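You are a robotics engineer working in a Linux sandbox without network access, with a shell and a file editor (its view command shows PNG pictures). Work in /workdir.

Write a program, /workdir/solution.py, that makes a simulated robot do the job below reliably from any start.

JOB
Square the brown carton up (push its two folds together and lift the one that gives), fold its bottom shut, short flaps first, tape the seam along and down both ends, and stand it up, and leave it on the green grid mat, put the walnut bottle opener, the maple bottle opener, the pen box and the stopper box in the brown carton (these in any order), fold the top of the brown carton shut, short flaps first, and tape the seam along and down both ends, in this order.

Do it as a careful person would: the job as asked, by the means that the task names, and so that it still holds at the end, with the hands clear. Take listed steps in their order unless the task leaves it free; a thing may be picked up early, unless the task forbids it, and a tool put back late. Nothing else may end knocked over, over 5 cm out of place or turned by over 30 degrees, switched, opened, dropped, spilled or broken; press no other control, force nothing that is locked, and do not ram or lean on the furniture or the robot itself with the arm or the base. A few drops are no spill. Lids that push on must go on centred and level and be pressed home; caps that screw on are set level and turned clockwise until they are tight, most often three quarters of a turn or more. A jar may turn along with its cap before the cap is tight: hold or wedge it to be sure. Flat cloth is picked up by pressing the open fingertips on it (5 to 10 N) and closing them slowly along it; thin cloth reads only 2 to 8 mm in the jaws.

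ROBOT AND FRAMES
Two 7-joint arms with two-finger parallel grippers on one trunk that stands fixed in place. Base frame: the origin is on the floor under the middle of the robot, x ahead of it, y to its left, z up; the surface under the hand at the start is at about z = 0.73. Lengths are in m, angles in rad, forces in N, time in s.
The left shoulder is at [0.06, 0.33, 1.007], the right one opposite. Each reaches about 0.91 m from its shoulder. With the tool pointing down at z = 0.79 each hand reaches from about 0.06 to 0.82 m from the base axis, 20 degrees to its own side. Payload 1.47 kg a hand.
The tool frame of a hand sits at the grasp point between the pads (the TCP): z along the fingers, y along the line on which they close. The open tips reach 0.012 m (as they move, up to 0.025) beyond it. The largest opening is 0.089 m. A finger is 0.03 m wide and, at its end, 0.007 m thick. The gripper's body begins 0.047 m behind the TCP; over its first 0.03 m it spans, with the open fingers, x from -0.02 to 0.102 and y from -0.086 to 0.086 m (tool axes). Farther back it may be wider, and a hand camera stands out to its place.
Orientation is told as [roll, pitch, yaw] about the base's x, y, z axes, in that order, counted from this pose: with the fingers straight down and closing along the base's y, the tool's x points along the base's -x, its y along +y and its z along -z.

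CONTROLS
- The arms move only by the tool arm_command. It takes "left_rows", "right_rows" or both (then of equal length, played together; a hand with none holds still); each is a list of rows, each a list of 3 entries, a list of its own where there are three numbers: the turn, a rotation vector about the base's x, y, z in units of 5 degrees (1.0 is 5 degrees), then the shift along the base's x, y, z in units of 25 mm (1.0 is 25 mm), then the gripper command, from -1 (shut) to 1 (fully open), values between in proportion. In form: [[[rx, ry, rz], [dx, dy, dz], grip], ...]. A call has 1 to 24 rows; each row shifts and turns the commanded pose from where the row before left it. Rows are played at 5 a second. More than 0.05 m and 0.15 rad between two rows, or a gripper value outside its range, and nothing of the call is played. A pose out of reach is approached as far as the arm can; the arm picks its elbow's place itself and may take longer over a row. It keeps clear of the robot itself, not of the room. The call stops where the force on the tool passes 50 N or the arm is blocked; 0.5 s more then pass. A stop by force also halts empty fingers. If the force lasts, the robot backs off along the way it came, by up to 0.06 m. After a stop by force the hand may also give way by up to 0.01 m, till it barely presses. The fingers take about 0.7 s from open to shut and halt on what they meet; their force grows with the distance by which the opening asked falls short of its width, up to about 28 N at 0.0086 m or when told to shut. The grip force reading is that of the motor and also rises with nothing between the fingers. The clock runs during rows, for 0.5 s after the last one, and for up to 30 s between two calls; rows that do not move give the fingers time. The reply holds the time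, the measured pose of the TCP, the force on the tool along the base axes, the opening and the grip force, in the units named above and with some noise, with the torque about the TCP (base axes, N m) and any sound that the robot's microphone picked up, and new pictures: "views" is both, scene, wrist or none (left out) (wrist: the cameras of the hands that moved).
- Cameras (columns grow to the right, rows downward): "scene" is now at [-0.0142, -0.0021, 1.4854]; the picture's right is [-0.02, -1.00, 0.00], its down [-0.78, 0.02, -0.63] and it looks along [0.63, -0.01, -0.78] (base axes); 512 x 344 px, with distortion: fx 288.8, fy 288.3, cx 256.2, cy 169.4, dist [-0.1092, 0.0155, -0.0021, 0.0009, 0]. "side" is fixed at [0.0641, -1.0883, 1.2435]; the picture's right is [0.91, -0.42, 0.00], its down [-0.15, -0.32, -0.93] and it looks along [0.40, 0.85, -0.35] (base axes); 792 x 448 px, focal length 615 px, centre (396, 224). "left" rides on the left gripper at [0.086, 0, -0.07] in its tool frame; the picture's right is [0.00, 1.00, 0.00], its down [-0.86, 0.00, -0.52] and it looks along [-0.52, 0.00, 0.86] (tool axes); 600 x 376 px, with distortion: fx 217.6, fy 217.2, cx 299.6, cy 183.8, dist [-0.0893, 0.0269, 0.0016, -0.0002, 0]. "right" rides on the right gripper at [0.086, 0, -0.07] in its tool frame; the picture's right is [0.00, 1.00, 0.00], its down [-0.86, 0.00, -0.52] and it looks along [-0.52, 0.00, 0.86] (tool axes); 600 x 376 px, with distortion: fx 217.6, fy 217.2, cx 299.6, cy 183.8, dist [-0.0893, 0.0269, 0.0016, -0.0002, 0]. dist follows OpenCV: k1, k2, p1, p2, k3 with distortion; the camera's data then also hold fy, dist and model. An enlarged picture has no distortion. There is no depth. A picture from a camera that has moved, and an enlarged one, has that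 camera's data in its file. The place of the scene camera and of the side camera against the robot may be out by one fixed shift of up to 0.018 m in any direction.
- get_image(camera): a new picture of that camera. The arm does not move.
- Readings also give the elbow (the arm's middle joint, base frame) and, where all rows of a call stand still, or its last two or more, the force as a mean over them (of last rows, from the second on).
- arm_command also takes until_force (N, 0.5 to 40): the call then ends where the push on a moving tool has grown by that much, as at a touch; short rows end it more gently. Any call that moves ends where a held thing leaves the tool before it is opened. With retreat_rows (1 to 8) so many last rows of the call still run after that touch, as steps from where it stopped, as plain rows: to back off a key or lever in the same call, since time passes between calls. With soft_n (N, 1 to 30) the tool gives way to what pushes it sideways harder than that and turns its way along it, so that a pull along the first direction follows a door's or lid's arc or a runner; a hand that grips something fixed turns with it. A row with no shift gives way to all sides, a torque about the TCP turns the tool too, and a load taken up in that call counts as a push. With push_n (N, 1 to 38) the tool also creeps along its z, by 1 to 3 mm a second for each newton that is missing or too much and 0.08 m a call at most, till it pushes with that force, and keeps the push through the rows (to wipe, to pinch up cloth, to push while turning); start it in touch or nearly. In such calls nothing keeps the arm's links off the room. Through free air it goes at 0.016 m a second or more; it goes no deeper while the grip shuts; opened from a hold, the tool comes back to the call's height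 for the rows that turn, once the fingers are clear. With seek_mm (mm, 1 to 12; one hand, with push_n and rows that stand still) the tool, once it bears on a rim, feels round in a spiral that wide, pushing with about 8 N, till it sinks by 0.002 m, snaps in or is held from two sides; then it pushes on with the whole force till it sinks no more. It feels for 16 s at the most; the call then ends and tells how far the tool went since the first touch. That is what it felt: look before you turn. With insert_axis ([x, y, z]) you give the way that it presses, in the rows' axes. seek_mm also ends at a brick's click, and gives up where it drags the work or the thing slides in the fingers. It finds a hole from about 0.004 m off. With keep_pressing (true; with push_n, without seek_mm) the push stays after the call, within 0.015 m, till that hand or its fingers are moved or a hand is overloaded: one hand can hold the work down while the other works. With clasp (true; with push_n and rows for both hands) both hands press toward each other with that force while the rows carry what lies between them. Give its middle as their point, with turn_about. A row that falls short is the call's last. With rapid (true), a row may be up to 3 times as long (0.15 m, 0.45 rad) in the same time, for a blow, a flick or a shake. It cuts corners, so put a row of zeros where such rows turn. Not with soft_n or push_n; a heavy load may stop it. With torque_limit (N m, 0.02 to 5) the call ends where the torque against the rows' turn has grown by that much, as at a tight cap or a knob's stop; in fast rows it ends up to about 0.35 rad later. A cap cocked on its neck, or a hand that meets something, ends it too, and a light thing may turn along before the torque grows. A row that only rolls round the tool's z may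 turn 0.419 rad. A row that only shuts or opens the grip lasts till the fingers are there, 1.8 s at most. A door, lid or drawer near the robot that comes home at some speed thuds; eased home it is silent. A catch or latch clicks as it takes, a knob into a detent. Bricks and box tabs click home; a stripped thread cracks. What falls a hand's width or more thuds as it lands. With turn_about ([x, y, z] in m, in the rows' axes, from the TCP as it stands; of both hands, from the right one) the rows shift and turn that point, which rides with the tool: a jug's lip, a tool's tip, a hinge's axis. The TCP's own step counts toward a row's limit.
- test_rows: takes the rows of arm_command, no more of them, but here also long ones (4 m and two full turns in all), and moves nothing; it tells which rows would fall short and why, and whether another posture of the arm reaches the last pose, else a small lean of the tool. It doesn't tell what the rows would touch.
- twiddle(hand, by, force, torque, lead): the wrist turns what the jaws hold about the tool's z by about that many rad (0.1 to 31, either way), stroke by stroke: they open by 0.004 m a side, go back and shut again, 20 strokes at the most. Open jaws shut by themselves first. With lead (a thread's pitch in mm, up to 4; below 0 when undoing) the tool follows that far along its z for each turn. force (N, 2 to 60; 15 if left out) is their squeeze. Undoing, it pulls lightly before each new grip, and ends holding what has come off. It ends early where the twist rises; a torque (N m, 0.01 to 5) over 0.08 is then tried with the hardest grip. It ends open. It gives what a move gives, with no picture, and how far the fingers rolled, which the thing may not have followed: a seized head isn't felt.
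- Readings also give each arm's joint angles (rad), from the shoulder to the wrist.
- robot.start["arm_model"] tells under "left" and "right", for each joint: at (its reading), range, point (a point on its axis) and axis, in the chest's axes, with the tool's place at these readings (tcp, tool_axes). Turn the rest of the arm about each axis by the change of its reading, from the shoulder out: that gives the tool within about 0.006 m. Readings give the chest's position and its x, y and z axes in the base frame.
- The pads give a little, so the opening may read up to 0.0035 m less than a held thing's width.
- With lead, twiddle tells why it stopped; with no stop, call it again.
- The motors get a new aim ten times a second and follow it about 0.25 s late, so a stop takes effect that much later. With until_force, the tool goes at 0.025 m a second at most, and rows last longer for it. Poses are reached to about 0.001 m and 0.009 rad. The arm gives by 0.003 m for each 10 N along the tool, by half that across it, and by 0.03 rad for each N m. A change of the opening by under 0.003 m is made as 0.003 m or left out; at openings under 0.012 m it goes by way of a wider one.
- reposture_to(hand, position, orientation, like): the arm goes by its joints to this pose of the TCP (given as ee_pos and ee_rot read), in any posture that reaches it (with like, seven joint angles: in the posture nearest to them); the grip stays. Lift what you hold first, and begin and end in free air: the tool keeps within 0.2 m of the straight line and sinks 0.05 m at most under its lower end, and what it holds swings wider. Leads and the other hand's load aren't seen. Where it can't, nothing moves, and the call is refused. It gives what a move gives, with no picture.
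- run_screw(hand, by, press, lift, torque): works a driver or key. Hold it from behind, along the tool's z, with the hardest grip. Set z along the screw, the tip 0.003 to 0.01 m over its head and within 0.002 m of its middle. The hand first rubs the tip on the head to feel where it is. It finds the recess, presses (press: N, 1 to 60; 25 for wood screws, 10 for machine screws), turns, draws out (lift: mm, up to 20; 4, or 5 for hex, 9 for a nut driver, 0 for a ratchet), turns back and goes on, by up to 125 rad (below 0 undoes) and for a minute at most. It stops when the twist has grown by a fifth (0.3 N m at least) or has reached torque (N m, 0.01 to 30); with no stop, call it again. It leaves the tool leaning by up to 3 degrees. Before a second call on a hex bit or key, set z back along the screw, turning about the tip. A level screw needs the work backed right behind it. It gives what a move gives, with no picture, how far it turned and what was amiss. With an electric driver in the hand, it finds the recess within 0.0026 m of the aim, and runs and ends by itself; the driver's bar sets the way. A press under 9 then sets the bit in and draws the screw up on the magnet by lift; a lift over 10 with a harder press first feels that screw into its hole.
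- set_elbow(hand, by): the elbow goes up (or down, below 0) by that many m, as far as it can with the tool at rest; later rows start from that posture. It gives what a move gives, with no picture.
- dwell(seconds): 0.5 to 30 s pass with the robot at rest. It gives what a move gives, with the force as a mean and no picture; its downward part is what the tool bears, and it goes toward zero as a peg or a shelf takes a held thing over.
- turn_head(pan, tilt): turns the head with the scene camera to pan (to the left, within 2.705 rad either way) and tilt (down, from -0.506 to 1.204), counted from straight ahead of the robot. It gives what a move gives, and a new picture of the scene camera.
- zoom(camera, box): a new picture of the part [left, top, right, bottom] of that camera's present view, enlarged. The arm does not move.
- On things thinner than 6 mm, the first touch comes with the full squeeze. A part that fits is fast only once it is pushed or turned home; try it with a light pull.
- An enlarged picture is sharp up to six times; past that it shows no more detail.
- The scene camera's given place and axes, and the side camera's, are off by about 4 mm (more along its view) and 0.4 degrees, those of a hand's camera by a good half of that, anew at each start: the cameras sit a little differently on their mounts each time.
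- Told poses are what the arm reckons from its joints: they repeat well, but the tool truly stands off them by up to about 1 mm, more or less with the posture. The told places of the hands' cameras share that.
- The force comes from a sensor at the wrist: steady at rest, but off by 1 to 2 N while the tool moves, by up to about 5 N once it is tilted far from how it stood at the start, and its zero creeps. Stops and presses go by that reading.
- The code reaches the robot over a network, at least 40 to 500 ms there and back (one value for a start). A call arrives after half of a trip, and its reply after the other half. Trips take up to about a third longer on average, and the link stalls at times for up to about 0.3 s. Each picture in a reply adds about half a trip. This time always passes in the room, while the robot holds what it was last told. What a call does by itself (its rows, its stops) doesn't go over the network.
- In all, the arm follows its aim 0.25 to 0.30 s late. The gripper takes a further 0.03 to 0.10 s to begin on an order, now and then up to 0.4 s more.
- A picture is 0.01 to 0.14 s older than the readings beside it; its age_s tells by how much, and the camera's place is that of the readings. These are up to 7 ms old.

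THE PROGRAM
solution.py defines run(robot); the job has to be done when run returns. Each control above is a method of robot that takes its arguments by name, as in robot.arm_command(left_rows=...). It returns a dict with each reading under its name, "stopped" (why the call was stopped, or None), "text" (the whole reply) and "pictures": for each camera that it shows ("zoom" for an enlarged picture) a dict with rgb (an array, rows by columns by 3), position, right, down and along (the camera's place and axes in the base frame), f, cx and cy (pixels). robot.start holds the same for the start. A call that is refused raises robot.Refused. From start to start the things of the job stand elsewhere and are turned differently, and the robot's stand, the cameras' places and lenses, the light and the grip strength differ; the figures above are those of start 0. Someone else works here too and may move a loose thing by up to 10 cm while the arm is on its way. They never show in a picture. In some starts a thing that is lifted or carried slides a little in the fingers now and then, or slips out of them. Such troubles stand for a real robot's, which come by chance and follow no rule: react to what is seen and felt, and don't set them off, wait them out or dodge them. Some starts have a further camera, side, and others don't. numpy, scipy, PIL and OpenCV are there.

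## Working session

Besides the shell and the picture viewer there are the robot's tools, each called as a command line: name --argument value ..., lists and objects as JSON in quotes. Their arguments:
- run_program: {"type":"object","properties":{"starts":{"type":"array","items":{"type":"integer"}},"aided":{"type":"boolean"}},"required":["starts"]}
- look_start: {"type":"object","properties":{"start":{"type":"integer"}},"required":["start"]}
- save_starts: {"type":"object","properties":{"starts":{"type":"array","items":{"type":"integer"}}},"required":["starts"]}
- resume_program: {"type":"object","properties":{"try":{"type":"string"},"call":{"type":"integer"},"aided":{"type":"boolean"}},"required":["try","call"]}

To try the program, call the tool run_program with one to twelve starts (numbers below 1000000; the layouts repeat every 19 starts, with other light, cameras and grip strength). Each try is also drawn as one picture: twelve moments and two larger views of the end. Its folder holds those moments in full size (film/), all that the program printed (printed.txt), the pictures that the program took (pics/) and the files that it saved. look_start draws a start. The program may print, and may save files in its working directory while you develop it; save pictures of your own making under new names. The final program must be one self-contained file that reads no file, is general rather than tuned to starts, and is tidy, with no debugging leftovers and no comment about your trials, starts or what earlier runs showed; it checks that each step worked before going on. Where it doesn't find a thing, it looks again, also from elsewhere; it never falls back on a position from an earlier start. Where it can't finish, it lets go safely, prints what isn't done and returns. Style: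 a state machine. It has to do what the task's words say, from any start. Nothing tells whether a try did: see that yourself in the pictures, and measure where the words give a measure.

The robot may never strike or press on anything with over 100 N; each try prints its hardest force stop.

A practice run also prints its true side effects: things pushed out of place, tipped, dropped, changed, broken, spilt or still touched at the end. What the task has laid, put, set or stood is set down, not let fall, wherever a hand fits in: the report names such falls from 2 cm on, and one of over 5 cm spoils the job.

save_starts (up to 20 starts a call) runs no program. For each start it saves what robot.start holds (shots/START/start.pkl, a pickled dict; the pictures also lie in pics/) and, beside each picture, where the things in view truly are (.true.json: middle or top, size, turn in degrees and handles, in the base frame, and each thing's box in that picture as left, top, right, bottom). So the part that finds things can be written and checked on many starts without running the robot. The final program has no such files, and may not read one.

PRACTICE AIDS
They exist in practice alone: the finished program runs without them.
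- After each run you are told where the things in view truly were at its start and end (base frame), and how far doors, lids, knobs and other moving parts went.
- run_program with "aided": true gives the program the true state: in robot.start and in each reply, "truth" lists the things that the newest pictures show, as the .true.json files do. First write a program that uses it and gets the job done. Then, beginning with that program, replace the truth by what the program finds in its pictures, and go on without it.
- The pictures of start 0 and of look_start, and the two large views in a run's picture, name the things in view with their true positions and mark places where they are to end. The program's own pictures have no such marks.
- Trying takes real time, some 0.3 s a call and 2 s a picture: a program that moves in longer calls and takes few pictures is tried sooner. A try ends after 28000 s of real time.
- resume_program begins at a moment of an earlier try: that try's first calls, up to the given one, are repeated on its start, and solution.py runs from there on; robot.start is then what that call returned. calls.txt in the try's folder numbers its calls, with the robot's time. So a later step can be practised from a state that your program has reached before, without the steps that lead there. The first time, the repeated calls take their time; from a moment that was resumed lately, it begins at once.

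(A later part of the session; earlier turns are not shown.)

```bash
cd /workdir && sed -n 380,750p src/d_job.py
```

```text
            width = min(WIDEST, 2 * (HALF_WIDE - 0.057 * sin(angle) + BOARD / 2 * cos(angle)))
            tips = box.at(0, 0.075, HALF_HIGH + 0.057 * cos(angle) + BOARD / 2 * sin(angle) + lift)
            return Aim(tips - axes @ vec(-0.015, 0, tip_reach(width)), axes, width)

        arms.go('left', Aim(box.at(0, 0.2, 0.2), axes, WIDEST), astride(36, 0.04), rest=2)
        self.free['left'] = arms.force('left')
        arms.go('left', astride(36), *(astride(angle) for angle in np.linspace(40, 90, 13)), astride(90, -0.007), step=0.015, rest=2)
        self.press_flaps()
        self.holding_flaps = True
        return 'take_gun'

    def press_flaps(self):
        self.arms.press('left', -EZ, 17, self.free['left'], 1800, 0.015)

    # -- tape

    def gun_grasp(self, gun, lift=0.0, width=None):
        return Aim(gun.at(*GUN_GRASP) + lift * EZ, gun.axes @ GUN_HOLD, width)

    def gun_ready(self):
        """The pose between the gun's place and the carton, with the wrist already bent back."""
        return Aim(*self.arms.chain['right'].forward(np.array(POSTURE['tape']))[:2])

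    def roller(self, along, over, tilt):
        """The right hand's pose that puts the roller at a place in the seam's plane, with the handle leaning ahead."""
        box = self.box
        gun = turn(-box.ex, tilt) @ np.column_stack([-EZ, -box.ey, -box.ex])
        return Aim(box.at(0, along, TOP + over) + gun @ (self.hold.point - GUN_ROLLER), gun @ self.hold.axes)

    def roller_place(self):
        """Where the roller is, in the numbers that roller() takes."""
        point, axes = self.arms.pose('right')
        gun = self.box.axes.T @ axes @ self.hold.axes.T
        _, along, height = self.box.local(point) - gun @ (self.hold.point - GUN_ROLLER)
        return along, height - TOP, np.arctan2(-gun[1, 0], -gun[2, 0]) / DEG

    def see_hold(self):
        """Takes account of how the gun has shifted in the fingers, unless that is too much to tape with."""
        _, _, deeper, pitch, _ = self.eyes.gun_in_hand() - self.first_seen
        if abs(pitch) > 6.5 or abs(deeper) > 0.008:
            raise Trouble('the tape gun has turned in the fingers')
        self.hold = Aim(GUN_GRASP + deeper * EZ, turn(EY, pitch) @ GUN_HOLD)

    def find_gun_below(self, gun):
        self.arms.go('right', Aim(gun.at(-0.02, 0, 0.15), gun.axes @ GUN_HOLD, WIDEST), step=0.03)
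        return self.eyes.gun(gun, camera='right')

    def take_gun(self):
        arms = self.arms
        above = self.gun_grasp(self.gun, 0.16)
        arms.go('right', Aim(vec(above.point[0] - 0.05, min(above.point[1], self.box.point[1] - 0.28), 1.05)))
        arms.swing_to('right', above.point, above.axes, POSTURE['gun'])
        gun = self.find_gun_below(self.gun)
        if apart(gun, self.gun) > 0.03:
            self.gun_home = gun
        self.gun = gun
        arms.go('right', self.gun_grasp(gun, 0.12, 0.05), self.gun_grasp(gun, 0.06), step=0.02)
        arms.approach(right=[self.gun_grasp(gun)])
        self.done.discard(STEPS[-1])
        arms.grasp('right', GUN, 0.018, 0.028)
        self.first_seen = self.eyes.gun_in_hand()
        arms.go('right', self.gun_grasp(gun, 0.02), step=0.005)
        arms.go('right', self.gun_grasp(gun, 0.12), step=0.01)
        if not self.holding_flaps:
            return 'put_gun'
        # The gun's weight twists it in the fingers most while the hand points down, so the hand leans before it speeds up.
        arms.go('right', Aim(vec(0.6, -0.55, 1.02), turn(EY, -35) @ arms.axes['right']), step=0.01, swing=0.04)
        ready = self.gun_ready()
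        arms.swing_to('right', ready.point, ready.axes, POSTURE['tape'])
        self.see_hold()
        return 'first_end'

    def first_end(self):
        """Sticks the tape to the right end wall and rolls it up that wall and onto the seam."""
        arms, box = self.arms, self.box
        wall = -END - ROLLER_RADIUS
        arms.go('right', self.roller(wall - 0.08, 0, -40), self.roller(wall - 0.03, -0.03, -40), step=0.03)
        self.see_hold()
        self.press_flaps()
        arms.go('right', self.roller(wall - 0.008, -0.038, -40), step=0.01, rest=3)
        arms.heard('rip')
        edge = wall - 0.014 + arms.press('right', box.ey, 4.8, arms.force('right'), 900, 0.03)
        arms.go('right', self.roller(edge + 0.004, -0.002, -25), self.roller(edge + 0.0025, 0.009, -20),
                self.roller(edge + 0.005, 0.018, -10), self.roller(edge + 0.03, 0.018, 10), step=0.005, swing=0.1, rest=3)
        if not arms.heard('rip'):
            raise Trouble('the tape did not stick to the end wall')
        self.free['right'] = arms.force('right')
        ride = 0.018 - arms.press('right', -EZ, 5.5, self.free['right'], 3000, 0.016)
        longer = (self.roller_place()[1] - ROLLER_RADIUS) / cos(10)
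        self.hold = Aim(self.hold.point - longer * EX, self.hold.axes)
        self.ride, self.far = ride - longer * cos(10), edge + longer * sin(40) - 2 * wall
        arms.go('right', self.roller(-0.04, self.ride, 10), step=0.005)
        return 'seam'

    def seam(self):
        """The left hand makes way, and the roller goes along the seam, kept pressing."""
        arms, box = self.arms, self.box
        self.holding_flaps = False
        arms.shift('left', 0.025 * EZ, step=0.005)
        arms.go('left', Aim(box.at(0, 0.25, 0.17)), Aim(vec(0.55, 0.33, 1.2), leaning(-box.ey, box.ey, 10), 0.045))
        for leg in np.split(np.linspace((-0.04, 10), (self.far - 0.022, 65), 16)[1:], 3):
            arms.go('right', *(self.roller(along, self.ride - 0.002 * sin(tilt) ** 2, tilt) for along, tilt in leg), step=0.009, rest=2)
            self.ride -= arms.press('right', -EZ, 5.2, self.free['right'], 1500, 0.01)
        return 'last_end'

    def last_end(self):
        """The left hand holds the carton down by its middle, since the roller is about to push it sideways."""
        arms, box = self.arms, self.box
        back = unit(box.ey - box.ex)
        axes = leaning(-back, back, 17)
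        tips = box.at(0, 0, TOP) - axes @ vec(-FINGER_HALF, 0, tip_reach(0.045))
        arms.go('left', Aim(box.at(0, 0.2, 0.31), axes), Aim(box.at(0, 0.07, 0.21)), Aim(tips + 0.05 * EZ), Aim(tips + 0.004 * EZ), rest=3)
        arms.press('left', -EZ, 13, arms.force('left'), 1500, 0.028)
        return 'down_end'

    def down_end(self):
        """Rolls the tape over the edge and down the left end wall, and tips the gun till its blade cuts."""
        arms, box, far = self.arms, self.box, self.far
        arms.go('right', self.roller(far - 0.012, self.ride - 0.002, 66), self.roller(far - 0.004, 0.004, 67),
                self.roller(far - 0.001, -0.003, 68), self.roller(far - 0.001, -0.01, 70), step=0.003, rest=3)
        wall = far - 0.001 - arms.press('right', -box.ey, 5.2, self.free['right'], 900, 0.016)
        arms.go('right', self.roller(wall, -0.044, 70), step=0.005, rest=2)
        arms.heard('snap')
        for tilt in (50, 41, 37, 32, 27):
            arms.go('right', self.roller(wall + max(0.0015, 0.0273 * sin(66 - tilt) - 0.012), -0.044, tilt), swing=0.06, rest=2)
            if arms.heard('snap'):
                return 'leave_seam'
        raise Trouble('no cut was heard')

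    def leave_seam(self):
        """Takes the gun off the carton, then the left hand unless it holds the flaps, and the gun back the way it came."""
        arms, box = self.arms, self.box
        along, over, tilt = self.roller_place()
        if over < 0.025:
            along += np.sign(along) * np.interp(abs(along), [HALF_LONG - 0.01, END], [0, 0.025])
            arms.go('right', self.roller(along, over + 0.004, tilt), self.roller(along, 0.03, 60 if along > 0.1 else tilt), step=0.015)
        if not self.holding_flaps and arms.point['left'][2] < box.point[2] + 0.2:
            arms.shift('left', 0.03 * EZ, step=0.01)
            arms.go('left', Aim(box.at(0, 0.07, 0.21)), Aim(box.at(0, 0.2, 0.31)), Aim(vec(0.5, 0.33, 1.2)))
        way_back = (0.05, 0.07, 40), (-0.1, 0.07, 0), (-0.24, 0.04, -30)
        arms.go('right', *(self.roller(*key) for key in way_back if key[0] < along), self.gun_ready())
        return 'put_gun' if 'right' in arms.loads else 'review_gun'

    def put_gun(self):
        arms, home = self.arms, self.gun_home
        above = self.gun_grasp(home, 0.22)
        arms.swing_to('right', above.point, above.axes, POSTURE['gun'])
        arms.go('right', self.gun_grasp(home, 0.02), step=0.02, rest=2)
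        arms.go('right', self.gun_grasp(home, -0.002), step=0.003, touch=7)
        arms.release('right', 0.05)
        arms.go('right', Aim(arms.point['right'] + 0.07 * EZ), step=0.02)
        self.gun = self.find_gun_below(home)
        if self.holding_flaps or apart(self.gun, home) > 0.025:
            return 'take_gun'
        self.done.add(STEPS[-1])
        arms.go('right', self.gun_grasp(home, 0.25))
        return 'check_tape'

    def check_tape(self):
        """Looks at the seam and at both end walls; where tape is missing, another strip is laid."""
        arms = self.arms
        box = self.see_carton(SHUT)
        shares = []
        for hand in HANDS:
            out = SIDE[hand] * box.ey
            arms.swing_to(hand, box.at(0, SIDE[hand] * 0.19, 0.15), leaning(out, out - 0.5 * box.ex, 28), POSTURE['fold'][hand])
            arms.go(hand, Aim(width=WIDEST))
            shares += self.eyes.tape_shares(box, hand)
        arms.move(**{hand: [Aim(box.at(0, SIDE[hand] * 0.27, 0.19))] for hand in HANDS})
        if min(shares) < 0.8:
            print('the tape does not cover the seam and both ends')
            arms.park(*HANDS)
            return 'shut'
        self.done.add('fold and tape its ' + ('top' if self.upright else 'bottom'))
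        return 'finish' if self.upright else 'turn_over'

    # -- standing the carton up

    def clasp(self, place, roll, gap):
        """Both hands' fingertips at the end walls of the carton, which is rolled about its length."""
        aims, rolled = {}, turn(place.ey, roll)
        for hand, level in zip(HANDS, (110, 40)):
            pitch = np.interp(roll, [0, level, 180], [22, 0, -54])
            out = SIDE[hand] * place.ey
            axes = rolled @ tool(-cos(pitch) * out - sin(pitch) * EZ, EZ)
            away = END + FINGER_HALF * abs(sin(pitch)) + gap
            over = -0.01 + np.sign(pitch) * FINGER_HALF * (1 - cos(pitch))
            aims[hand] = Aim(place.point + away * out + over * rolled[:, 2] - tip_reach(0.06) * axes[:, 2], axes, 0.06)
        return aims

    def carry(self, box, keys):
        """Clasps the carton, carries it through some places and rolls, sets it down at the last and lets go."""
        arms = self.arms

        def both(*poses):
            aims = [self.clasp(*pose) for pose in poses]
            return {hand: [aim[hand] for aim in aims] for hand in HANDS}

        for hand, aim in self.clasp(box, 0, 0.06).items():
            arms.swing_to(hand, aim.point + 0.1 * EZ, aim.axes, POSTURE['clasp'][hand])
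        arms.move(step=0.025, rest=2, **both((box, 0, 0.05), (box, 0, 0.008)))
        free = {hand: arms.force(hand) for hand in HANDS}
        for gap in np.arange(-0.002, -0.016, -0.002):
            arms.move(step=0.004, rest=2, **both((box, 0, gap)))
            if min(SIDE[hand] * box.ey @ (arms.force(hand) - free[hand]) for hand in HANDS) > 7:
                break
        else:
            raise Trouble('the carton was not between the hands')
        goal, roll = keys[-1]
        keys = [(Place(*box.at(0, 0, 0.025), box.yaw), 0), *keys[:-1], (Place(*goal.at(0, 0, 0.03), goal.yaw), roll)]
        arms.move(step=0.015, swing=0.1, **both(*((*key, gap) for key in keys)))
        arms.move(step=0.005, **both((Place(*goal.at(0, 0, 0.001), goal.yaw), roll, gap)))
        arms.move(step=0.003, **both((goal, roll, 0.01)))
        arms.move(**{hand: [Aim(aim.point + 0.02 * EZ), Aim(aim.point + 0.22 * EZ)] for hand, aim in self.clasp(goal, roll, 0.04).items()})
        self.box = self.work = goal

    def turn_over(self):
        work = self.work_place(0.042, TABLE + HALF_HIGH + 0.002)
        air = Place(work.point[0] - 0.03, work.point[1], 0.92, work.yaw)
        self.carry(self.see_carton(SHUT), [(air, roll) for roll in range(10, 181, 10)] + [(work, 180)])
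        self.upright = True
        self.arms.park(*HANDS)
        self.see_carton(OPEN)
        self.done.add('stand it up on the mat')
        return 'pick'

    def shift_carton(self):
        """Brings a carton that has been moved back to the work place."""
        self.carry(self.box, [(self.work, 0)])
        return 'review_carton'

    # -- filling

    def grip_on(self, name, place, way, pitch, roll):
        """The left hand's pose round a good, with its camera toward one of the good's ends."""
        good = GOODS[name]
        _, wide, high = good.size
        ahead = way * place.ex
        axes = turn(ahead, roll) @ leaning(ahead, -ahead, pitch)
        lowest = max(0.003, high - 0.02 - 0.03 * sin(pitch) - wide * abs(sin(roll)))
        level = lowest + FINGER_HALF * sin(pitch) + (wide / 2 + 0.007) * abs(sin(roll))
        tips = vec(*place.point[:2], TABLE + level) + good.offset * ahead
        return Aim(tips - tip_reach(wide) * axes[:, 2], axes, wide + 0.022)

    def room_at_carton(self, aim):
        """The gap between the standing carton and a hand in a pose."""
        half = aim.width / 2 + 0.0415
        corners = vec(*([x, y, -0.06] for x in (-0.02, 0.02) for y in (-half, half)),
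                      [0.102, 0.025, -0.07], [0.102, -0.025, -0.07], [-0.0625, 0, -0.115], [0, 0.052, -0.12], [0, -0.052, -0.12])
        seen = np.abs(self.box.local(aim.point + corners @ aim.axes.T)[:, :2]) - (HALF_WIDE, HALF_LONG)
        return seen.max(axis=1).min() - 0.005

    def best_grip(self, name, place, pitches, rolls):
        """The way, pitch and roll of the plainest grip that the arm reaches, or None."""
        back = unit((self.arms.chain['left'].points[1] - place.point) * (1, 1, 0))

        def merit(choice):
            aim = self.grip_on(name, place, *choice)
            if self.arms.spare_reach('left', aim) < 0.005 or choice[0] * place.ex @ back > cos(35):
                return -np.inf
            return (1000 * min(self.room_at_carton(aim), 0.012) + 100 * min(self.arms.spare_reach('left', aim), 0.04)
                    - 0.5 * abs(choice[2]) - 0.1 * choice[1] - choice[0] * place.ex @ back)

        choice = max(product((1, -1), pitches, rolls), key=merit)
        return None if merit(choice) == -np.inf else choice

    def pick(self):
        arms, name = self.arms, self.waiting[0]
        place = self.goods[name]
        choice = self.best_grip(name, place, [GOODS[name].pitch], (0, 7, -7))
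        direct = choice is not None and (place is self.spot or self.room_at_carton(self.grip_on(name, place, *choice)) > 0)
        if not direct:
            choice = self.best_grip(name, place, (15, 25, 35, 45), (0, 7, -7, 14, -14))
        if choice is None:
            raise Trouble(f'the {name} is out of reach')
        grip = self.grip_on(name, place, *choice)
        arms.swing_to('left', self.over(grip), grip.axes, POSTURE['fill'])
        arms.go('left', Aim(grip.point - 0.12 * grip.axes[:, 2], width=grip.width))
        seen = self.eyes.good(name, place, camera='left')
        if apart(seen, place) > 0.02:
            raise Trouble(f'the {name} has been moved')
        place = self.goods[name] = Place(*seen.point, place.yaw + (seen.yaw - place.yaw + 90) % 180 - 90)
        grip = self.grip_on(name, place, *choice)
        arms.go('left', Aim(grip.point - 0.06 * grip.axes[:, 2], grip.axes), step=0.02)
        arms.approach(left=[grip])
        arms.grasp('left', name, GOODS[name].size[2] - 0.004, GOODS[name].size[1] + 0.004)
        self.held = grip.axes.T @ (vec(*place.point[:2], TABLE) - grip.point)
        self.spot = self.spot or place
        self.choice = choice
        arms.go('left', Aim(grip.point + 0.03 * EZ - 0.01 * grip.axes[:, 2]), Aim(self.over(grip)), step=0.025)
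        return 'stow' if direct else 'fetch'

    def over(self, grip):
        """A point in free air over a grip."""
        back = unit((self.arms.chain['left'].points[1] - grip.point) * (1, 1, 0))
        return grip.point - 0.1 * grip.axes[:, 2] + 0.11 * EZ + 0.04 * back

    def hub(self):
        """A point in free air beside the carton."""
        return vec(self.box.point[0] - 0.03, self.box.point[1] + 0.33, 0.98)

    def set_down(self, point, slack):
        """Lowers the good to a point, and lets go where it touches unless that is too far above."""
        arms = self.arms
        arms.go('left', Aim(rows=2))
        arms.go('left', Aim(point - 0.008 * EZ), step=0.003, touch=2.5)
        if arms.point['left'][2] - point[2] > slack:
            raise Trouble(f'the {self.waiting[0]} met something on its way down')
        arms.release('left', arms.width('left') + 0.009)

    def fetch(self):
        """Lays a good that was out of easy reach where the first one lay."""
        arms, name = self.arms, self.waiting[0]
        way, pitch, _ = self.choice
        place = Place(*self.spot.point, self.spot.yaw + (0 if way * self.spot.ex @ vec(0.9, -0.4, 0) > 0 else 180))
        grip = self.grip_on(name, place, way, pitch, 0)
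        arms.swing_to('left', self.over(grip), grip.axes, POSTURE['fill'])
        arms.go('left', Aim(grip.point + 0.08 * EZ), Aim(grip.point + 0.04 * EZ), step=0.025)
        self.set_down(grip.point, 0.05)
        arms.go('left', Aim(grip.point - 0.06 * grip.axes[:, 2]), Aim(self.over(grip)), step=0.025)
        self.goods[name] = self.spot = place
        return 'pick'

    def stow(self):
        """Lays the good in its berth: the stopper box on the floor at one end, the others on each other at the other."""
        arms, name = self.arms, self.waiting[0]
        good = GOODS[name]
        arms.swing_to('left', self.hub(), leaning(-self.box.ey, self.box.ey, 30), POSTURE['fill'])
        box = self.see_carton(OPEN)

        def axes(pitch, roll, yaw):
            return turn(EZ, yaw) @ turn(box.ey, roll) @ leaning(-box.ey, box.ey, pitch)

        under = sum(other.size[2] for key, other in GOODS.items()
                    if key not in self.waiting and other.berth[1] * good.berth[1] > 0)
        level = -HALF_HIGH + 1.5 * BOARD + under + good.size[1] / 2 * abs(sin(good.roll))
        berth = axes(good.pitch, good.roll, BERTH_YAW)
        down = box.at(*good.berth, level) - berth @ self.held
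        along = min(0.02, box.local(down)[1])
        way_in = [Aim(box.at(0, along, 0.205), axes(30, 0, 0)), Aim(box.at(0, along, 0.105), axes(max(17, good.pitch), 0, 0)),
                  Aim(down + 0.03 * EZ, berth)]
        arms.go('left', way_in[0], rest=2)
        try:
            if arms.go('left', *way_in[1:], step=0.008, swing=0.04, touch=5):
                raise Trouble(f'the {name} met something on its way into the carton')
            self.set_down(down, 0.02)
            arms.shift('left', -0.012 * berth[:, 2], step=0.015)
        finally:
            way_out = [aim for aim in way_in[:0:-1] if aim.point[2] > arms.point['left'][2]]
            arms.go('left', *way_out, way_in[0], step=0.015, swing=0.06)
        self.done.add(f'put the {self.waiting.pop(0)} in')
        self.eyes.peek('inside', ['left'])  # DEV
        arms.go('left', Aim(self.hub()))
        if self.waiting:
            return 'pick'
        arms.park('left')
        return 'short_flaps'

    def finish(self):
        self.arms.park(*HANDS)
        print('The job is done.')
        return 'stop'


def run(robot):
    job, state = Job(robot), 'survey'
    while state != 'stop':
        state = job.step(state)
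```

```bash
cd /workdir && cat src/b_things.py src/c_eyes.py
```

```text
# ---------------------------------------------------------------- the things

FLAT, FOLD = (0.246, 0.372), {'left': 0.11, 'right': -0.26}
OPEN, SHORTS_IN, HALF_SHUT, SHUT = (0, 0, 0, 0), (10, 50, 10, 50), (35, 52, 35, 52), (90, 90, 90, 90)
GUN = 'tape gun'
GUN_HOLD = tool(-EZ, -EX)
HANDLE = 0.131, 0.021, -0.0875, -0.017

# A good's size; its berth in the carton; where along it and at what pitch it is held; the hand's roll in the berth.
Good = namedtuple('Good', 'size berth offset pitch roll')
GOODS = {
    'maple bottle opener': Good((0.128, 0.048, 0.022), (-0.016, -0.04), -0.011, 25, 10),
    'stopper box': Good((0.095, 0.044, 0.038), (0.035, 0.053), 0.014, 0, -18),
    'walnut bottle opener': Good((0.128, 0.048, 0.022), (-0.016, -0.04), -0.011, 25, 10),
    'pen box': Good((0.15, 0.04, 0.026), (-0.016, -0.025), 0.0, 25, 10),
}
BERTH_YAW = 7
OPENER_SIDE = [(-0.064, 0.009), (-0.055, 0.0165), (0.025, 0.024), (0.048, 0.024), (0.059, 0.019), (0.064, 0.01)]

# A colour is a stroke of some radius in the plane of log(red / green) and log(green / blue); the table is at zero.
COLOURS = {
    'table': ((0.0, 0.0), (0.0, 0.0), 0.17),
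    'mat': ((-0.42, 0.14), (-0.8, 0.2), 0.25),
    'carton': ((0.19, 0.29), (0.45, 0.9), 0.18),
    GUN: ((0.42, 0.85), (1.0, 0.14), 0.42),
    'handle': ((0.55, 0.12), (1.15, 0.15), 0.24),
    'maple bottle opener': ((0.03, 0.2), (0.1, 0.26), 0.11),
    'walnut bottle opener': ((0.2, 0.11), (0.3, 0.18), 0.12),
    'pen box': ((-0.22, -0.35), (-0.55, -0.65), 0.27),
    'stopper box': ((0.56, 0.07), (0.9, 0.1), 0.3),
}


# A shape is a list of convex bodies, each given by its corners.

def rectangle(long, wide, x=0.0, y=0.0):
    return [(x + i * long / 2, y + j * wide / 2) for i, j in ((1, 1), (-1, 1), (-1, -1), (1, -1))]


def prism(place, outline, low, high):
    flat = np.array(outline) @ place.axes.T[:2] + place.point * (1, 1, 0)
    return np.vstack([flat + low * EZ, flat + high * EZ])


def mat_shape(place):
    return [prism(place, rectangle(*MAT), TABLE, TABLE + 0.0005)]


def good_shape(name, place):
    long, wide, high = GOODS[name].size
    outline = [(x, side * y) for x, y in OPENER_SIDE for side in (1, -1)] if 'opener' in name else rectangle(long, wide)
    return [prism(place, outline, TABLE, TABLE + high)]


def gun_shape(place):
    roll = [(0.036 + 0.054 * cos(angle), 0.009 + 0.054 * sin(angle)) for angle in range(0, 360, 15)]
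    middle = TABLE + GUN_HEIGHT
    return [prism(place, roll, middle - 0.024, middle + 0.024),
            prism(place, rectangle(*HANDLE), middle - 0.013, middle + 0.013)]


def carton_shape(middle, axes, shear, flaps):
    """The carton's walls and its eight flaps. The near, left, far and right upper ones are folded in by some angles."""
    inner = np.array(rectangle(-0.15, -0.22))[[0, 3, 2, 1]] @ [[sin(shear), -cos(shear), 0], EY]
    walls, bodies = [], []
    for first, last, high, angle in zip(inner, np.roll(inner, -1, axis=0), (0.048, 0.044) * 2, flaps):
        along = unit(last - first)
        inward = vec(along[1], -along[0], 0)
        board = np.array([first, last, last - BOARD * inward, first - BOARD * inward])
        walls += [board + high * EZ, board - high * EZ]
        board = board + 0.003 * np.outer([1, -1, -1, 1], along)
        for hinge, way in ((high, cos(angle) * EZ + sin(angle) * inward), (-high, -EZ)):
            bodies.append(np.vstack([board, board + FLAP * way]) + hinge * EZ)
    return [middle + body @ axes.T for body in (np.vstack(walls), *bodies)]


def lying_shape(place):
    """The carton on one of its long walls; its place is under the middle of that wall."""
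    middle = place.at(0, -0.075 * cos(place.shear), BOARD + 0.075 * sin(place.shear))
    return carton_shape(middle, np.column_stack([EZ, place.ey, -place.ex]), place.shear, OPEN)


def standing_shape(place, flaps):
    """The carton on its lower flaps, or on its bottom if it stands too low for that."""
    shape = carton_shape(place.point, place.axes, place.shear, flaps)
    return shape if place.point[2] > TABLE + 2 * HALF_HIGH else shape[:1] + shape[1::2]


def clearance(place, size, points):
    """The least level distance of some points from a rectangle."""
    over = np.abs(place.local(points)[:, :2]) - np.array(size) / 2
    return (np.linalg.norm(np.maximum(over, 0), axis=1) + np.minimum(over.max(axis=1), 0)).min()


def apart(first, second):
    """How far two places of a thing are apart, a turn counted by the way that its ends go; the ends are alike."""
    return np.linalg.norm((first.point - second.point)[:2]) + 0.08 * abs(sin(first.yaw - second.yaw))


def footprint(shape):
    """Points close together all round the foot of a shape."""
    feet = [np.float32(body[:, :2]) for body in shape]
    hulls = [np.pad(cv2.convexHull(foot)[:, 0], ((0, 0), (0, 1))) for foot in feet]
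    return np.vstack([np.linspace(first, last, 2 + int(np.linalg.norm(last - first) / 0.01))
                      for hull in hulls for first, last in zip(hull, np.roll(hull, 1, axis=0))])


# ---------------------------------------------------------------- seeing

Sighting = namedtuple('Sighting', 'place form score')


class View:
    """A picture with its camera. A fault is the camera's shift and turn off its told pose, in its own axes."""

    def __init__(self, camera, picture, balls, white=None):
        self.camera, self.picture = camera, picture
        self.told = np.array(picture['position']), np.array([picture[key] for key in ('right', 'down', 'along')]).T
        self.lens = np.array([[picture['f'], 0, picture['cx']], [0, picture.get('fy', picture['f']), picture['cy']], [0, 0, 1]])
        self.dist = np.zeros(5) if picture.get('dist') is None else np.array(picture['dist'], float)
        self.correct(np.zeros(6))
        light = np.log(cv2.GaussianBlur(picture['rgb'].astype(np.float32), (0, 0), 0.7) + 6)
        self.tint = light[..., :2] - light[..., 1:]
        self.free = self._free_of(balls)
        self.white = self._table_tint(light[..., 1]) if white is None else white
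        self.maps = {}

    def correct(self, fault):
        eye, axes = self.told
        self.eye, self.axes = eye + axes @ fault[:3], axes @ Rotation.from_rotvec(fault[3:]).as_matrix()

    def _free_of(self, balls):
        """One where no part of the arms is in the picture."""
        height, width = self.tint.shape[:2]
        grid = np.stack(np.meshgrid(np.arange(2.0, width, 4), np.arange(2.0, height, 4)), -1)
        flat = cv2.undistortPoints(grid.reshape(-1, 1, 2), self.lens, self.dist).reshape(grid.shape)
        rays = unit(np.dstack([flat, np.ones(grid.shape[:2])])) @ self.axes.T
        centres = balls[:, :3] - self.eye
        near = np.sqrt(np.maximum((centres ** 2).sum(1) - balls[:, 3] ** 2, 0))
        free = ~((rays @ centres.T > near) & (near > 0)).any(axis=2)
        return cv2.resize(free.astype(np.float32), (width, height), interpolation=cv2.INTER_NEAREST)

    def _table_tint(self, light):
        points = vec(*product(np.arange(0.4, 0.75, 0.008), np.arange(-0.6, 0.35, 0.008), [TABLE]))
        red, blue, light, free = (self.read(image, points) for image in (*cv2.split(self.tint), light, self.free))
        plain = (free > 0.99) & (np.abs(red) < 0.17) & (np.abs(blue) < 0.22)
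        if plain.sum() < 50:
            raise Trouble('the table is not in sight')
        plain &= light >= np.percentile(light[plain], 30)
        return vec(np.median(red[plain]), np.median(blue[plain]))

    def pixels(self, points):
        x, y, z = np.moveaxis((points - self.eye) @ self.axes, -1, 0)
        x, y = np.clip([x, y] / np.maximum(z, 1e-3), -3, 3)
        k1, k2, p1, p2, k3 = self.dist
        r2 = x * x + y * y
        gain = 1 + r2 * (k1 + r2 * (k2 + r2 * k3))
        bent = [x * gain + 2 * p1 * x * y + p2 * (r2 + 2 * x * x), y * gain + p1 * (r2 + 2 * y * y) + 2 * p2 * x * y]
        return np.stack(bent, -1) * self.lens.diagonal()[:2] + self.lens[:2, 2]

    def read(self, image, points):
        columns, rows = np.moveaxis(self.pixels(points) - 0.5, -1, 0)
        return ndimage.map_coordinates(image, [rows, columns], order=1)

    def likeness(self, colour):
        """A map that is 1 where the picture has the colour, -1 where it has not, and 0 where it does not tell."""
        if colour not in self.maps:
            first, last, radius = map(np.array, COLOURS[colour])
            stroke, off = last - first, self.tint - self.white - first
            off = off - np.clip(off @ stroke / (stroke @ stroke + 1e-9), 0, 1)[..., None] * stroke
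            like = np.clip(2.5 * (1 - np.linalg.norm(off, axis=2) / radius), -1, 1) * self.free
            self.maps[colour] = (like - self.likeness('table')) / 2 if colour == 'mat' else like
        return self.maps[colour]

    def rim(self, shape, spacing):
        """Points of a shape's outline as seen from here, as weights of its corners, with their outward normals."""
        corners = np.vstack(shape)
        pick, rays = np.eye(len(corners)), corners - self.eye
        weights, normals, cones = [], [], []
        for body in np.split(np.arange(len(corners)), np.cumsum([len(body) for body in shape])[:-1]):
            flat = rays[body] @ tool(rays[body].mean(0), vec(0.6, 0.8, 0))
            hull = body[cv2.convexHull(np.float32(flat[:, :2] / flat[:, 2:]), returnPoints=False).ravel()]
            cones.append(unit(np.cross(rays[np.roll(hull, -1)], rays[hull])))
            for first, last, normal in zip(hull, np.roll(hull, -1), cones[-1]):
                count = int(np.linalg.norm(corners[last] - corners[first]) / spacing + 0.7)
                for share in (np.arange(count) + 0.5) / max(count, 1):
                    weights.append((1 - share) * pick[first] + share * pick[last])
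                    normals.append(normal)
        weights, normals = np.array(weights), np.array(normals)
        beyond = weights @ rays + 0.0007 * normals
        bare = np.all([(beyond @ cone.T).max(axis=1) > 0 for cone in cones], axis=0)
        return weights[bare], normals[bare]

    def edges(self, shape, colour, reach):
        """The planes through the camera in which a colour ends near a shape's outline, and how many were looked for."""
        weights, normals = self.rim(shape, 0.005)
        points = weights @ np.vstack(shape)
        offsets = np.arange(-reach - 0.003, reach + 0.00301, 0.0005)
        across = points[:, None] + offsets[:, None] * normals[:, None]
        sums = np.cumsum(self.read(self.likeness(colour), across), axis=1)
        steps = (2 * sums[:, 6:-6] - sums[:, :-12] - sums[:, 12:]) / 6
        offsets = offsets[6:-6] + 0.00025
        best = np.argmax(steps - 0.3 * np.abs(offsets) / reach, axis=1)
        in_sight = self.read(self.free, across).min(axis=1) > 0.5
        found = in_sight & (steps[np.arange(len(best)), best] > (1.25 if colour == 'mat' else 0.9))
        rays = unit(self._halfway(points + offsets[best, None] * normals, normals) - self.eye)
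        planes = unit(normals - rays * (normals * rays).sum(1, keepdims=True)) @ self.axes
        return weights[found], planes[found], in_sight.sum()

    def _halfway(self, points, normals):
        """Moves points that are near an edge to where the colours of its two sides are mixed evenly."""
        half = 3 * np.linalg.norm(points - self.eye, axis=1, keepdims=True) / self.lens[0, 0] * normals
        across = points[:, None] + np.linspace(-1, 1, 13)[:, None] * half[:, None]
        rgb = np.dstack([self.read(plane, across) for plane in cv2.split(self.picture['rgb'].astype(np.float32))])
        rgb -= rgb[:, -2:].mean(1, keepdims=True)
        inner = rgb[:, :2].mean(1, keepdims=True)
        share = np.clip((rgb * inner).sum(2) / ((inner ** 2).sum(2) + 1), 0, 1).mean(1, keepdims=True)
        return points + (2 * share - 1) * 13 / 12 * half

    def misses(self, shape, edges):
        weights, planes, _ = edges
        return ((weights @ np.vstack(shape) - self.eye) @ self.axes * planes).sum(1)

    def search(self, model, colour, guesses, span):
        """The best of some guesses at a model's numbers, each tried all over a span of x and y, the first two."""
        like, best = self.likeness(colour), (-np.inf, None)
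        shifts = vec(*product(np.arange(-span[0], span[0], 0.005), np.arange(-span[1], span[1], 0.005), [0]))
        if len(guesses) > 1:
            probes = model(guesses[0])[0].mean(0) + np.pad(rectangle(0.03, 0.03) + [(0, 0)], ((0, 0), (0, 1)))
            shifts = shifts[self.read(like, probes + shifts[:, None]).max(axis=1) > -0.3]
        for guess in guesses if len(shifts) else ():
            shape = model(guess)
            weights, normals = self.rim(shape, np.ptp(np.vstack(shape), axis=0).max() / 12)
            points = weights @ np.vstack(shape) + shifts[:, None]
            scores = (self.read(like, points - 0.005 * normals) - self.read(like, points + 0.006 * normals)).mean(1)
            if scores.max() > best[0]:
                best = scores.max(), guess + np.pad(shifts[scores.argmax(), :2], (0, len(guess) - 2))
        return best[1]

    def fit(self, model, colour, start, spread):
        """Refines a model's numbers. Also tells what share of its outline in sight agrees, and what share is in sight."""
        numbers = start
        for reach in (0.012, 0.008, 0.004):
            edges = self.edges(model(numbers), colour, reach)
            numbers = settle(lambda trial: self.misses(model(trial), edges) / (reach / 4), numbers, start, spread)
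        agreed = (np.abs(self.misses(model(numbers), edges)) < 0.002).sum()
        return numbers, agreed / max(edges[2], 1), edges[2] / len(self.rim(model(numbers), 0.005)[0])


def settle(misses, numbers, start, spread):
    """The numbers that make the misses least, outliers aside, and stay within about a spread of the start."""
    def terms(scaled):
        miss = misses(start + scaled * spread)
        return np.r_[np.sign(miss) * np.sqrt(np.log1p(miss ** 2)), scaled]

    return start + least_squares(terms, (numbers - start) / spread, method='lm', max_nfev=30 * len(start)).x * spread


class Eyes:
    """Finds the things by laying their shapes over the pictures."""

    def __init__(self, robot, arms):
        self.robot, self.arms = robot, arms
        self.faults = {camera: np.zeros(6) for camera in ('scene', *HANDS)}
        self.white = {}
        self.scene = None

    def view(self, camera, picture):
        view = View(camera, picture, self.arms.balls(camera), self.white.get(camera))
        self.white[camera] = view.white
        view.correct(self.faults[camera])
        return view

    def glance(self, hand):
        return self.view(hand, self.robot.get_image(camera=hand)['pictures'][hand])

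    def face_table(self):
        self.scene = self.view('scene', self.robot.turn_head(pan=-0.12, tilt=0.88)['pictures']['scene'])

    def zoom(self, corners, margin):
        """An enlarged picture of the scene round some corners."""
        around = np.vstack([corners + vec(x, y, 0) for x, y in rectangle(2 * margin, 2 * margin)])
        pixels = np.clip(self.scene.pixels(around), 0, self.scene.free.shape[::-1])
        box = [*np.floor(pixels.min(0)), *np.ceil(pixels.max(0))]
        return self.view('scene', self.robot.zoom(camera='scene', box=[int(side) for side in box])['pictures']['zoom'])

    def calibrate(self, views):
        """Finds the mat, and the faults of the cameras with which all views agree on its outline."""
        def model(numbers):
            return mat_shape(Place(*numbers[:2], TABLE, numbers[2]))

        def posed(numbers):
            self.faults = dict(zip(self.faults, numbers[3:].reshape(3, 6)))
            for view in views:
                view.correct(self.faults[view.camera])
            return model(numbers)

        def misses(numbers):
            shape = posed(numbers)
            return np.concatenate([view.misses(shape, marks) for view, marks in zip(views, edges)])

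        def guess(view, near, span):
            return view.search(model, 'mat', [near], (span, span))

        rough = guess(self.scene, vec(0.56, -0.16, 0), 0.2)
        views = views + [self.zoom(model(rough)[0], 0.03)]
        own = [view.fit(model, 'mat', guess(view, rough, 0.04), vec(0.01, 0.01, 1))[0] for view in views]
        edges = [view.edges(model(numbers), 'mat', 0.006) for view, numbers in zip(views, own)]
        numbers = start = np.r_[np.median(own[:-1], axis=0), np.zeros(18)]
        spread = np.r_[0.02, 0.02, 2, [0.012] * 3, [0.004] * 3, ([0.002] * 3 + [0.003] * 3) * 2]
        for scale in (0.01, 0.002, 0.001):
            numbers = settle(lambda trial: misses(trial) / scale, numbers, start, spread)
            edges = [view.edges(posed(numbers), 'mat', 0.004) for view in views]
        if (np.abs(misses(numbers)) < 0.002).sum() < 150:
            raise Trouble('the mat was not found')
        self.scene.correct(self.faults['scene'])
        return Place(*numbers[:2], TABLE, numbers[2])

    def locate(self, view, shape_at, colour, guesses, span, spread):
        """The place of a shape in a view, or None. Its numbers are x, y, yaw and whatever else the shape takes."""
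        def model(numbers):
            return shape_at(Place(numbers[0], numbers[1], TABLE, numbers[2]), *numbers[3:])

        numbers = view.search(model, colour, guesses, span)
        if numbers is None:
            return None
        numbers, agreed, in_sight = view.fit(model, colour, numbers, vec(0.02, 0.02, *spread))
        return Sighting(Place(*numbers[:2], TABLE, numbers[2]), numbers[3:], agreed * min(1, in_sight / 0.5))

    def views(self, shape, margin, camera):
        """Views of a shape, one after the other: beginning with a hand's, or ending with one if 'any' hand is free."""
        if camera in HANDS:
            yield self.glance(camera)
            self.arms.shift(camera, 0.04 * (EZ - EX))
            yield self.glance(camera)
        corners = np.vstack(shape)
        yield from (self.zoom(corners, wider) for wider in (margin, margin + 0.1))
        if camera == 'any':
            hand = 'left' if corners[:, 1].mean() > -0.3 else 'right'
            self.arms.swing_to(hand, LOOKOUT[hand], HAND_DOWN, POSTURE['lookout'][hand])
            view = self.glance(hand)
            self.arms.park(hand)
            yield view

    def seek(self, name, views, guess, span, turns, shape_at, colour, forms=((),), spread=()):
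        """Looks in one view after the other till a thing is found, in the one of its forms that fits best."""
        for view in views:
            sightings = [self.locate(view, shape_at, colour, [vec(*guess.point[:2], guess.yaw + by, *form) for by in turns],
                                     span, (8, *spread)) for form in forms]
            best = max(filter(None, sightings), key=lambda sighting: sighting.score, default=None)
            if best and best.score > 0.55:
                return best
        raise Trouble(f'the {name} was not found')

    def good(self, name, guess, span=(0.12, 0.12), camera='scene'):
        turns = range(0, 360, 9) if 'opener' in name else range(-90, 90, 6)
        views = self.views(good_shape(name, guess), max(span) - 0.03, camera)
        return self.seek(name, views, guess, span, turns, lambda place: good_shape(name, place), name).place

    def gun(self, guess, span=(0.12, 0.12), camera='scene'):
        views = self.views(gun_shape(guess), max(span) - 0.06, camera)
        place = self.seek(GUN, views, guess, span, range(-180, 180, 6), gun_shape, GUN).place
        return Place(*place.point[:2], TABLE + GUN_HEIGHT, place.yaw)

    def gun_in_hand(self):
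        """Where the handle shows the right hand to be on the gun: x, y and z, then its pitch and yaw."""
        point, axes = self.arms.pose('right')
        handle = prism(Place(0, 0, 0, 0), rectangle(*HANDLE), -0.0105, 0.0115)

        def model(numbers):
            hold = turn(EZ, numbers[4]) @ turn(EY, numbers[3]) @ GUN_HOLD
            return [point + (handle - numbers[:3]) @ hold @ axes.T]

        for _ in range(2):
            view = self.glance('right')
            fits = [view.fit(model, 'handle', vec(*GUN_GRASP, pitch, 0), vec(0.004, 0.003, 0.004, 8, 3)) for pitch in (0, -8)]
            numbers, agreed, _ = max(fits, key=lambda fit: fit[1])
            if agreed > 0.6:
                return numbers
        raise Trouble('the tape gun is not in the fingers as it should be')

    def tape_shares(self, box, hand):
        """How much of the nearer half of the seam, and of the top of the end wall under a hand, has tape on it."""
        view, side = self.glance(hand), SIDE[hand]
        seam = [box.at(0, side * along, TOP) for along in np.linspace(0, 0.1, 21)]
        wall = [box.at(0, side * END, TOP - down) for down in np.linspace(0.01, 0.03, 11)]
        warmth = cv2.GaussianBlur(view.tint.sum(2), (0, 0), 1)
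        shares = []
        for line in (seam, wall):
            across = view.read(warmth, np.array(line)[:, None] + np.outer([-0.045, -0.008, 0.008, 0.045], box.ex))
            shares.append(np.mean(across[:, 1:3].min(axis=1) - across[:, ::3].mean(axis=1) > 0.15))
        return shares

    def flat_carton(self, guess, camera='scene'):
        def shape_at(place):
            return lying_shape(Place(*place.point, place.yaw, 2))

        views = self.views(shape_at(guess), 0.08, camera)
        return self.seek('flat carton', views, guess, (0.16, 0.16), range(-45, 46, 3), shape_at, 'carton').place

    def lying_carton(self, guess):
        def shape_at(place, shear):
            return lying_shape(Place(*place.point, place.yaw, shear))

        views = self.views(lying_shape(guess), 0.04, 'scene')
        place, form, _ = self.seek('opened carton', views, guess, (0.12, 0.12), range(-24, 25, 4), shape_at, 'carton',
                                   [[guess.shear]], [15])
        return Place(*place.point, place.yaw, form[0])

    def any_carton(self, guess):
        """The unfolded carton, whether it lies or stands on its flaps."""
        def shape_at(place, shear, stands):
            if stands > 0.5:
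                return standing_shape(Place(*place.point[:2], ON_FLAPS, place.yaw, shear), OPEN)
            return lying_shape(Place(*place.point, place.yaw, max(shear, 1)))

        forms = [(2, 0), (30, 0), (60, 0), (90, 0), (60, 1), (90, 1)]
        place, (shear, stands), _ = self.seek('carton', self.views(mat_shape(guess), 0.08, 'any'), guess, (0.2, 0.25),
                                              range(-48, 49, 6), shape_at, 'carton', forms, [15, 0.001])
        return Place(*place.point[:2], ON_FLAPS if stands > 0.5 else TABLE, place.yaw, shear)

    def standing_carton(self, guess, *flaps, camera='scene'):
        """The standing carton, and the angles of its upper flaps, which are about like one of the given sets."""
        def shape_at(place, shear, *angles):
            return standing_shape(Place(*place.point[:2], guess.point[2], place.yaw, shear), angles)

        views = self.views(standing_shape(guess, flaps[0]), 0.03, camera)
        place, form, _ = self.seek('standing carton', views, guess, (0.12, 0.12), range(-24, 25, 4), shape_at, 'carton',
                                   [(guess.shear, *angles) for angles in flaps], [3 + abs(90 - guess.shear) / 3, 8, 8, 8, 8])
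        return Place(*place.point[:2], guess.point[2], place.yaw, form[0]), form[1:]
```

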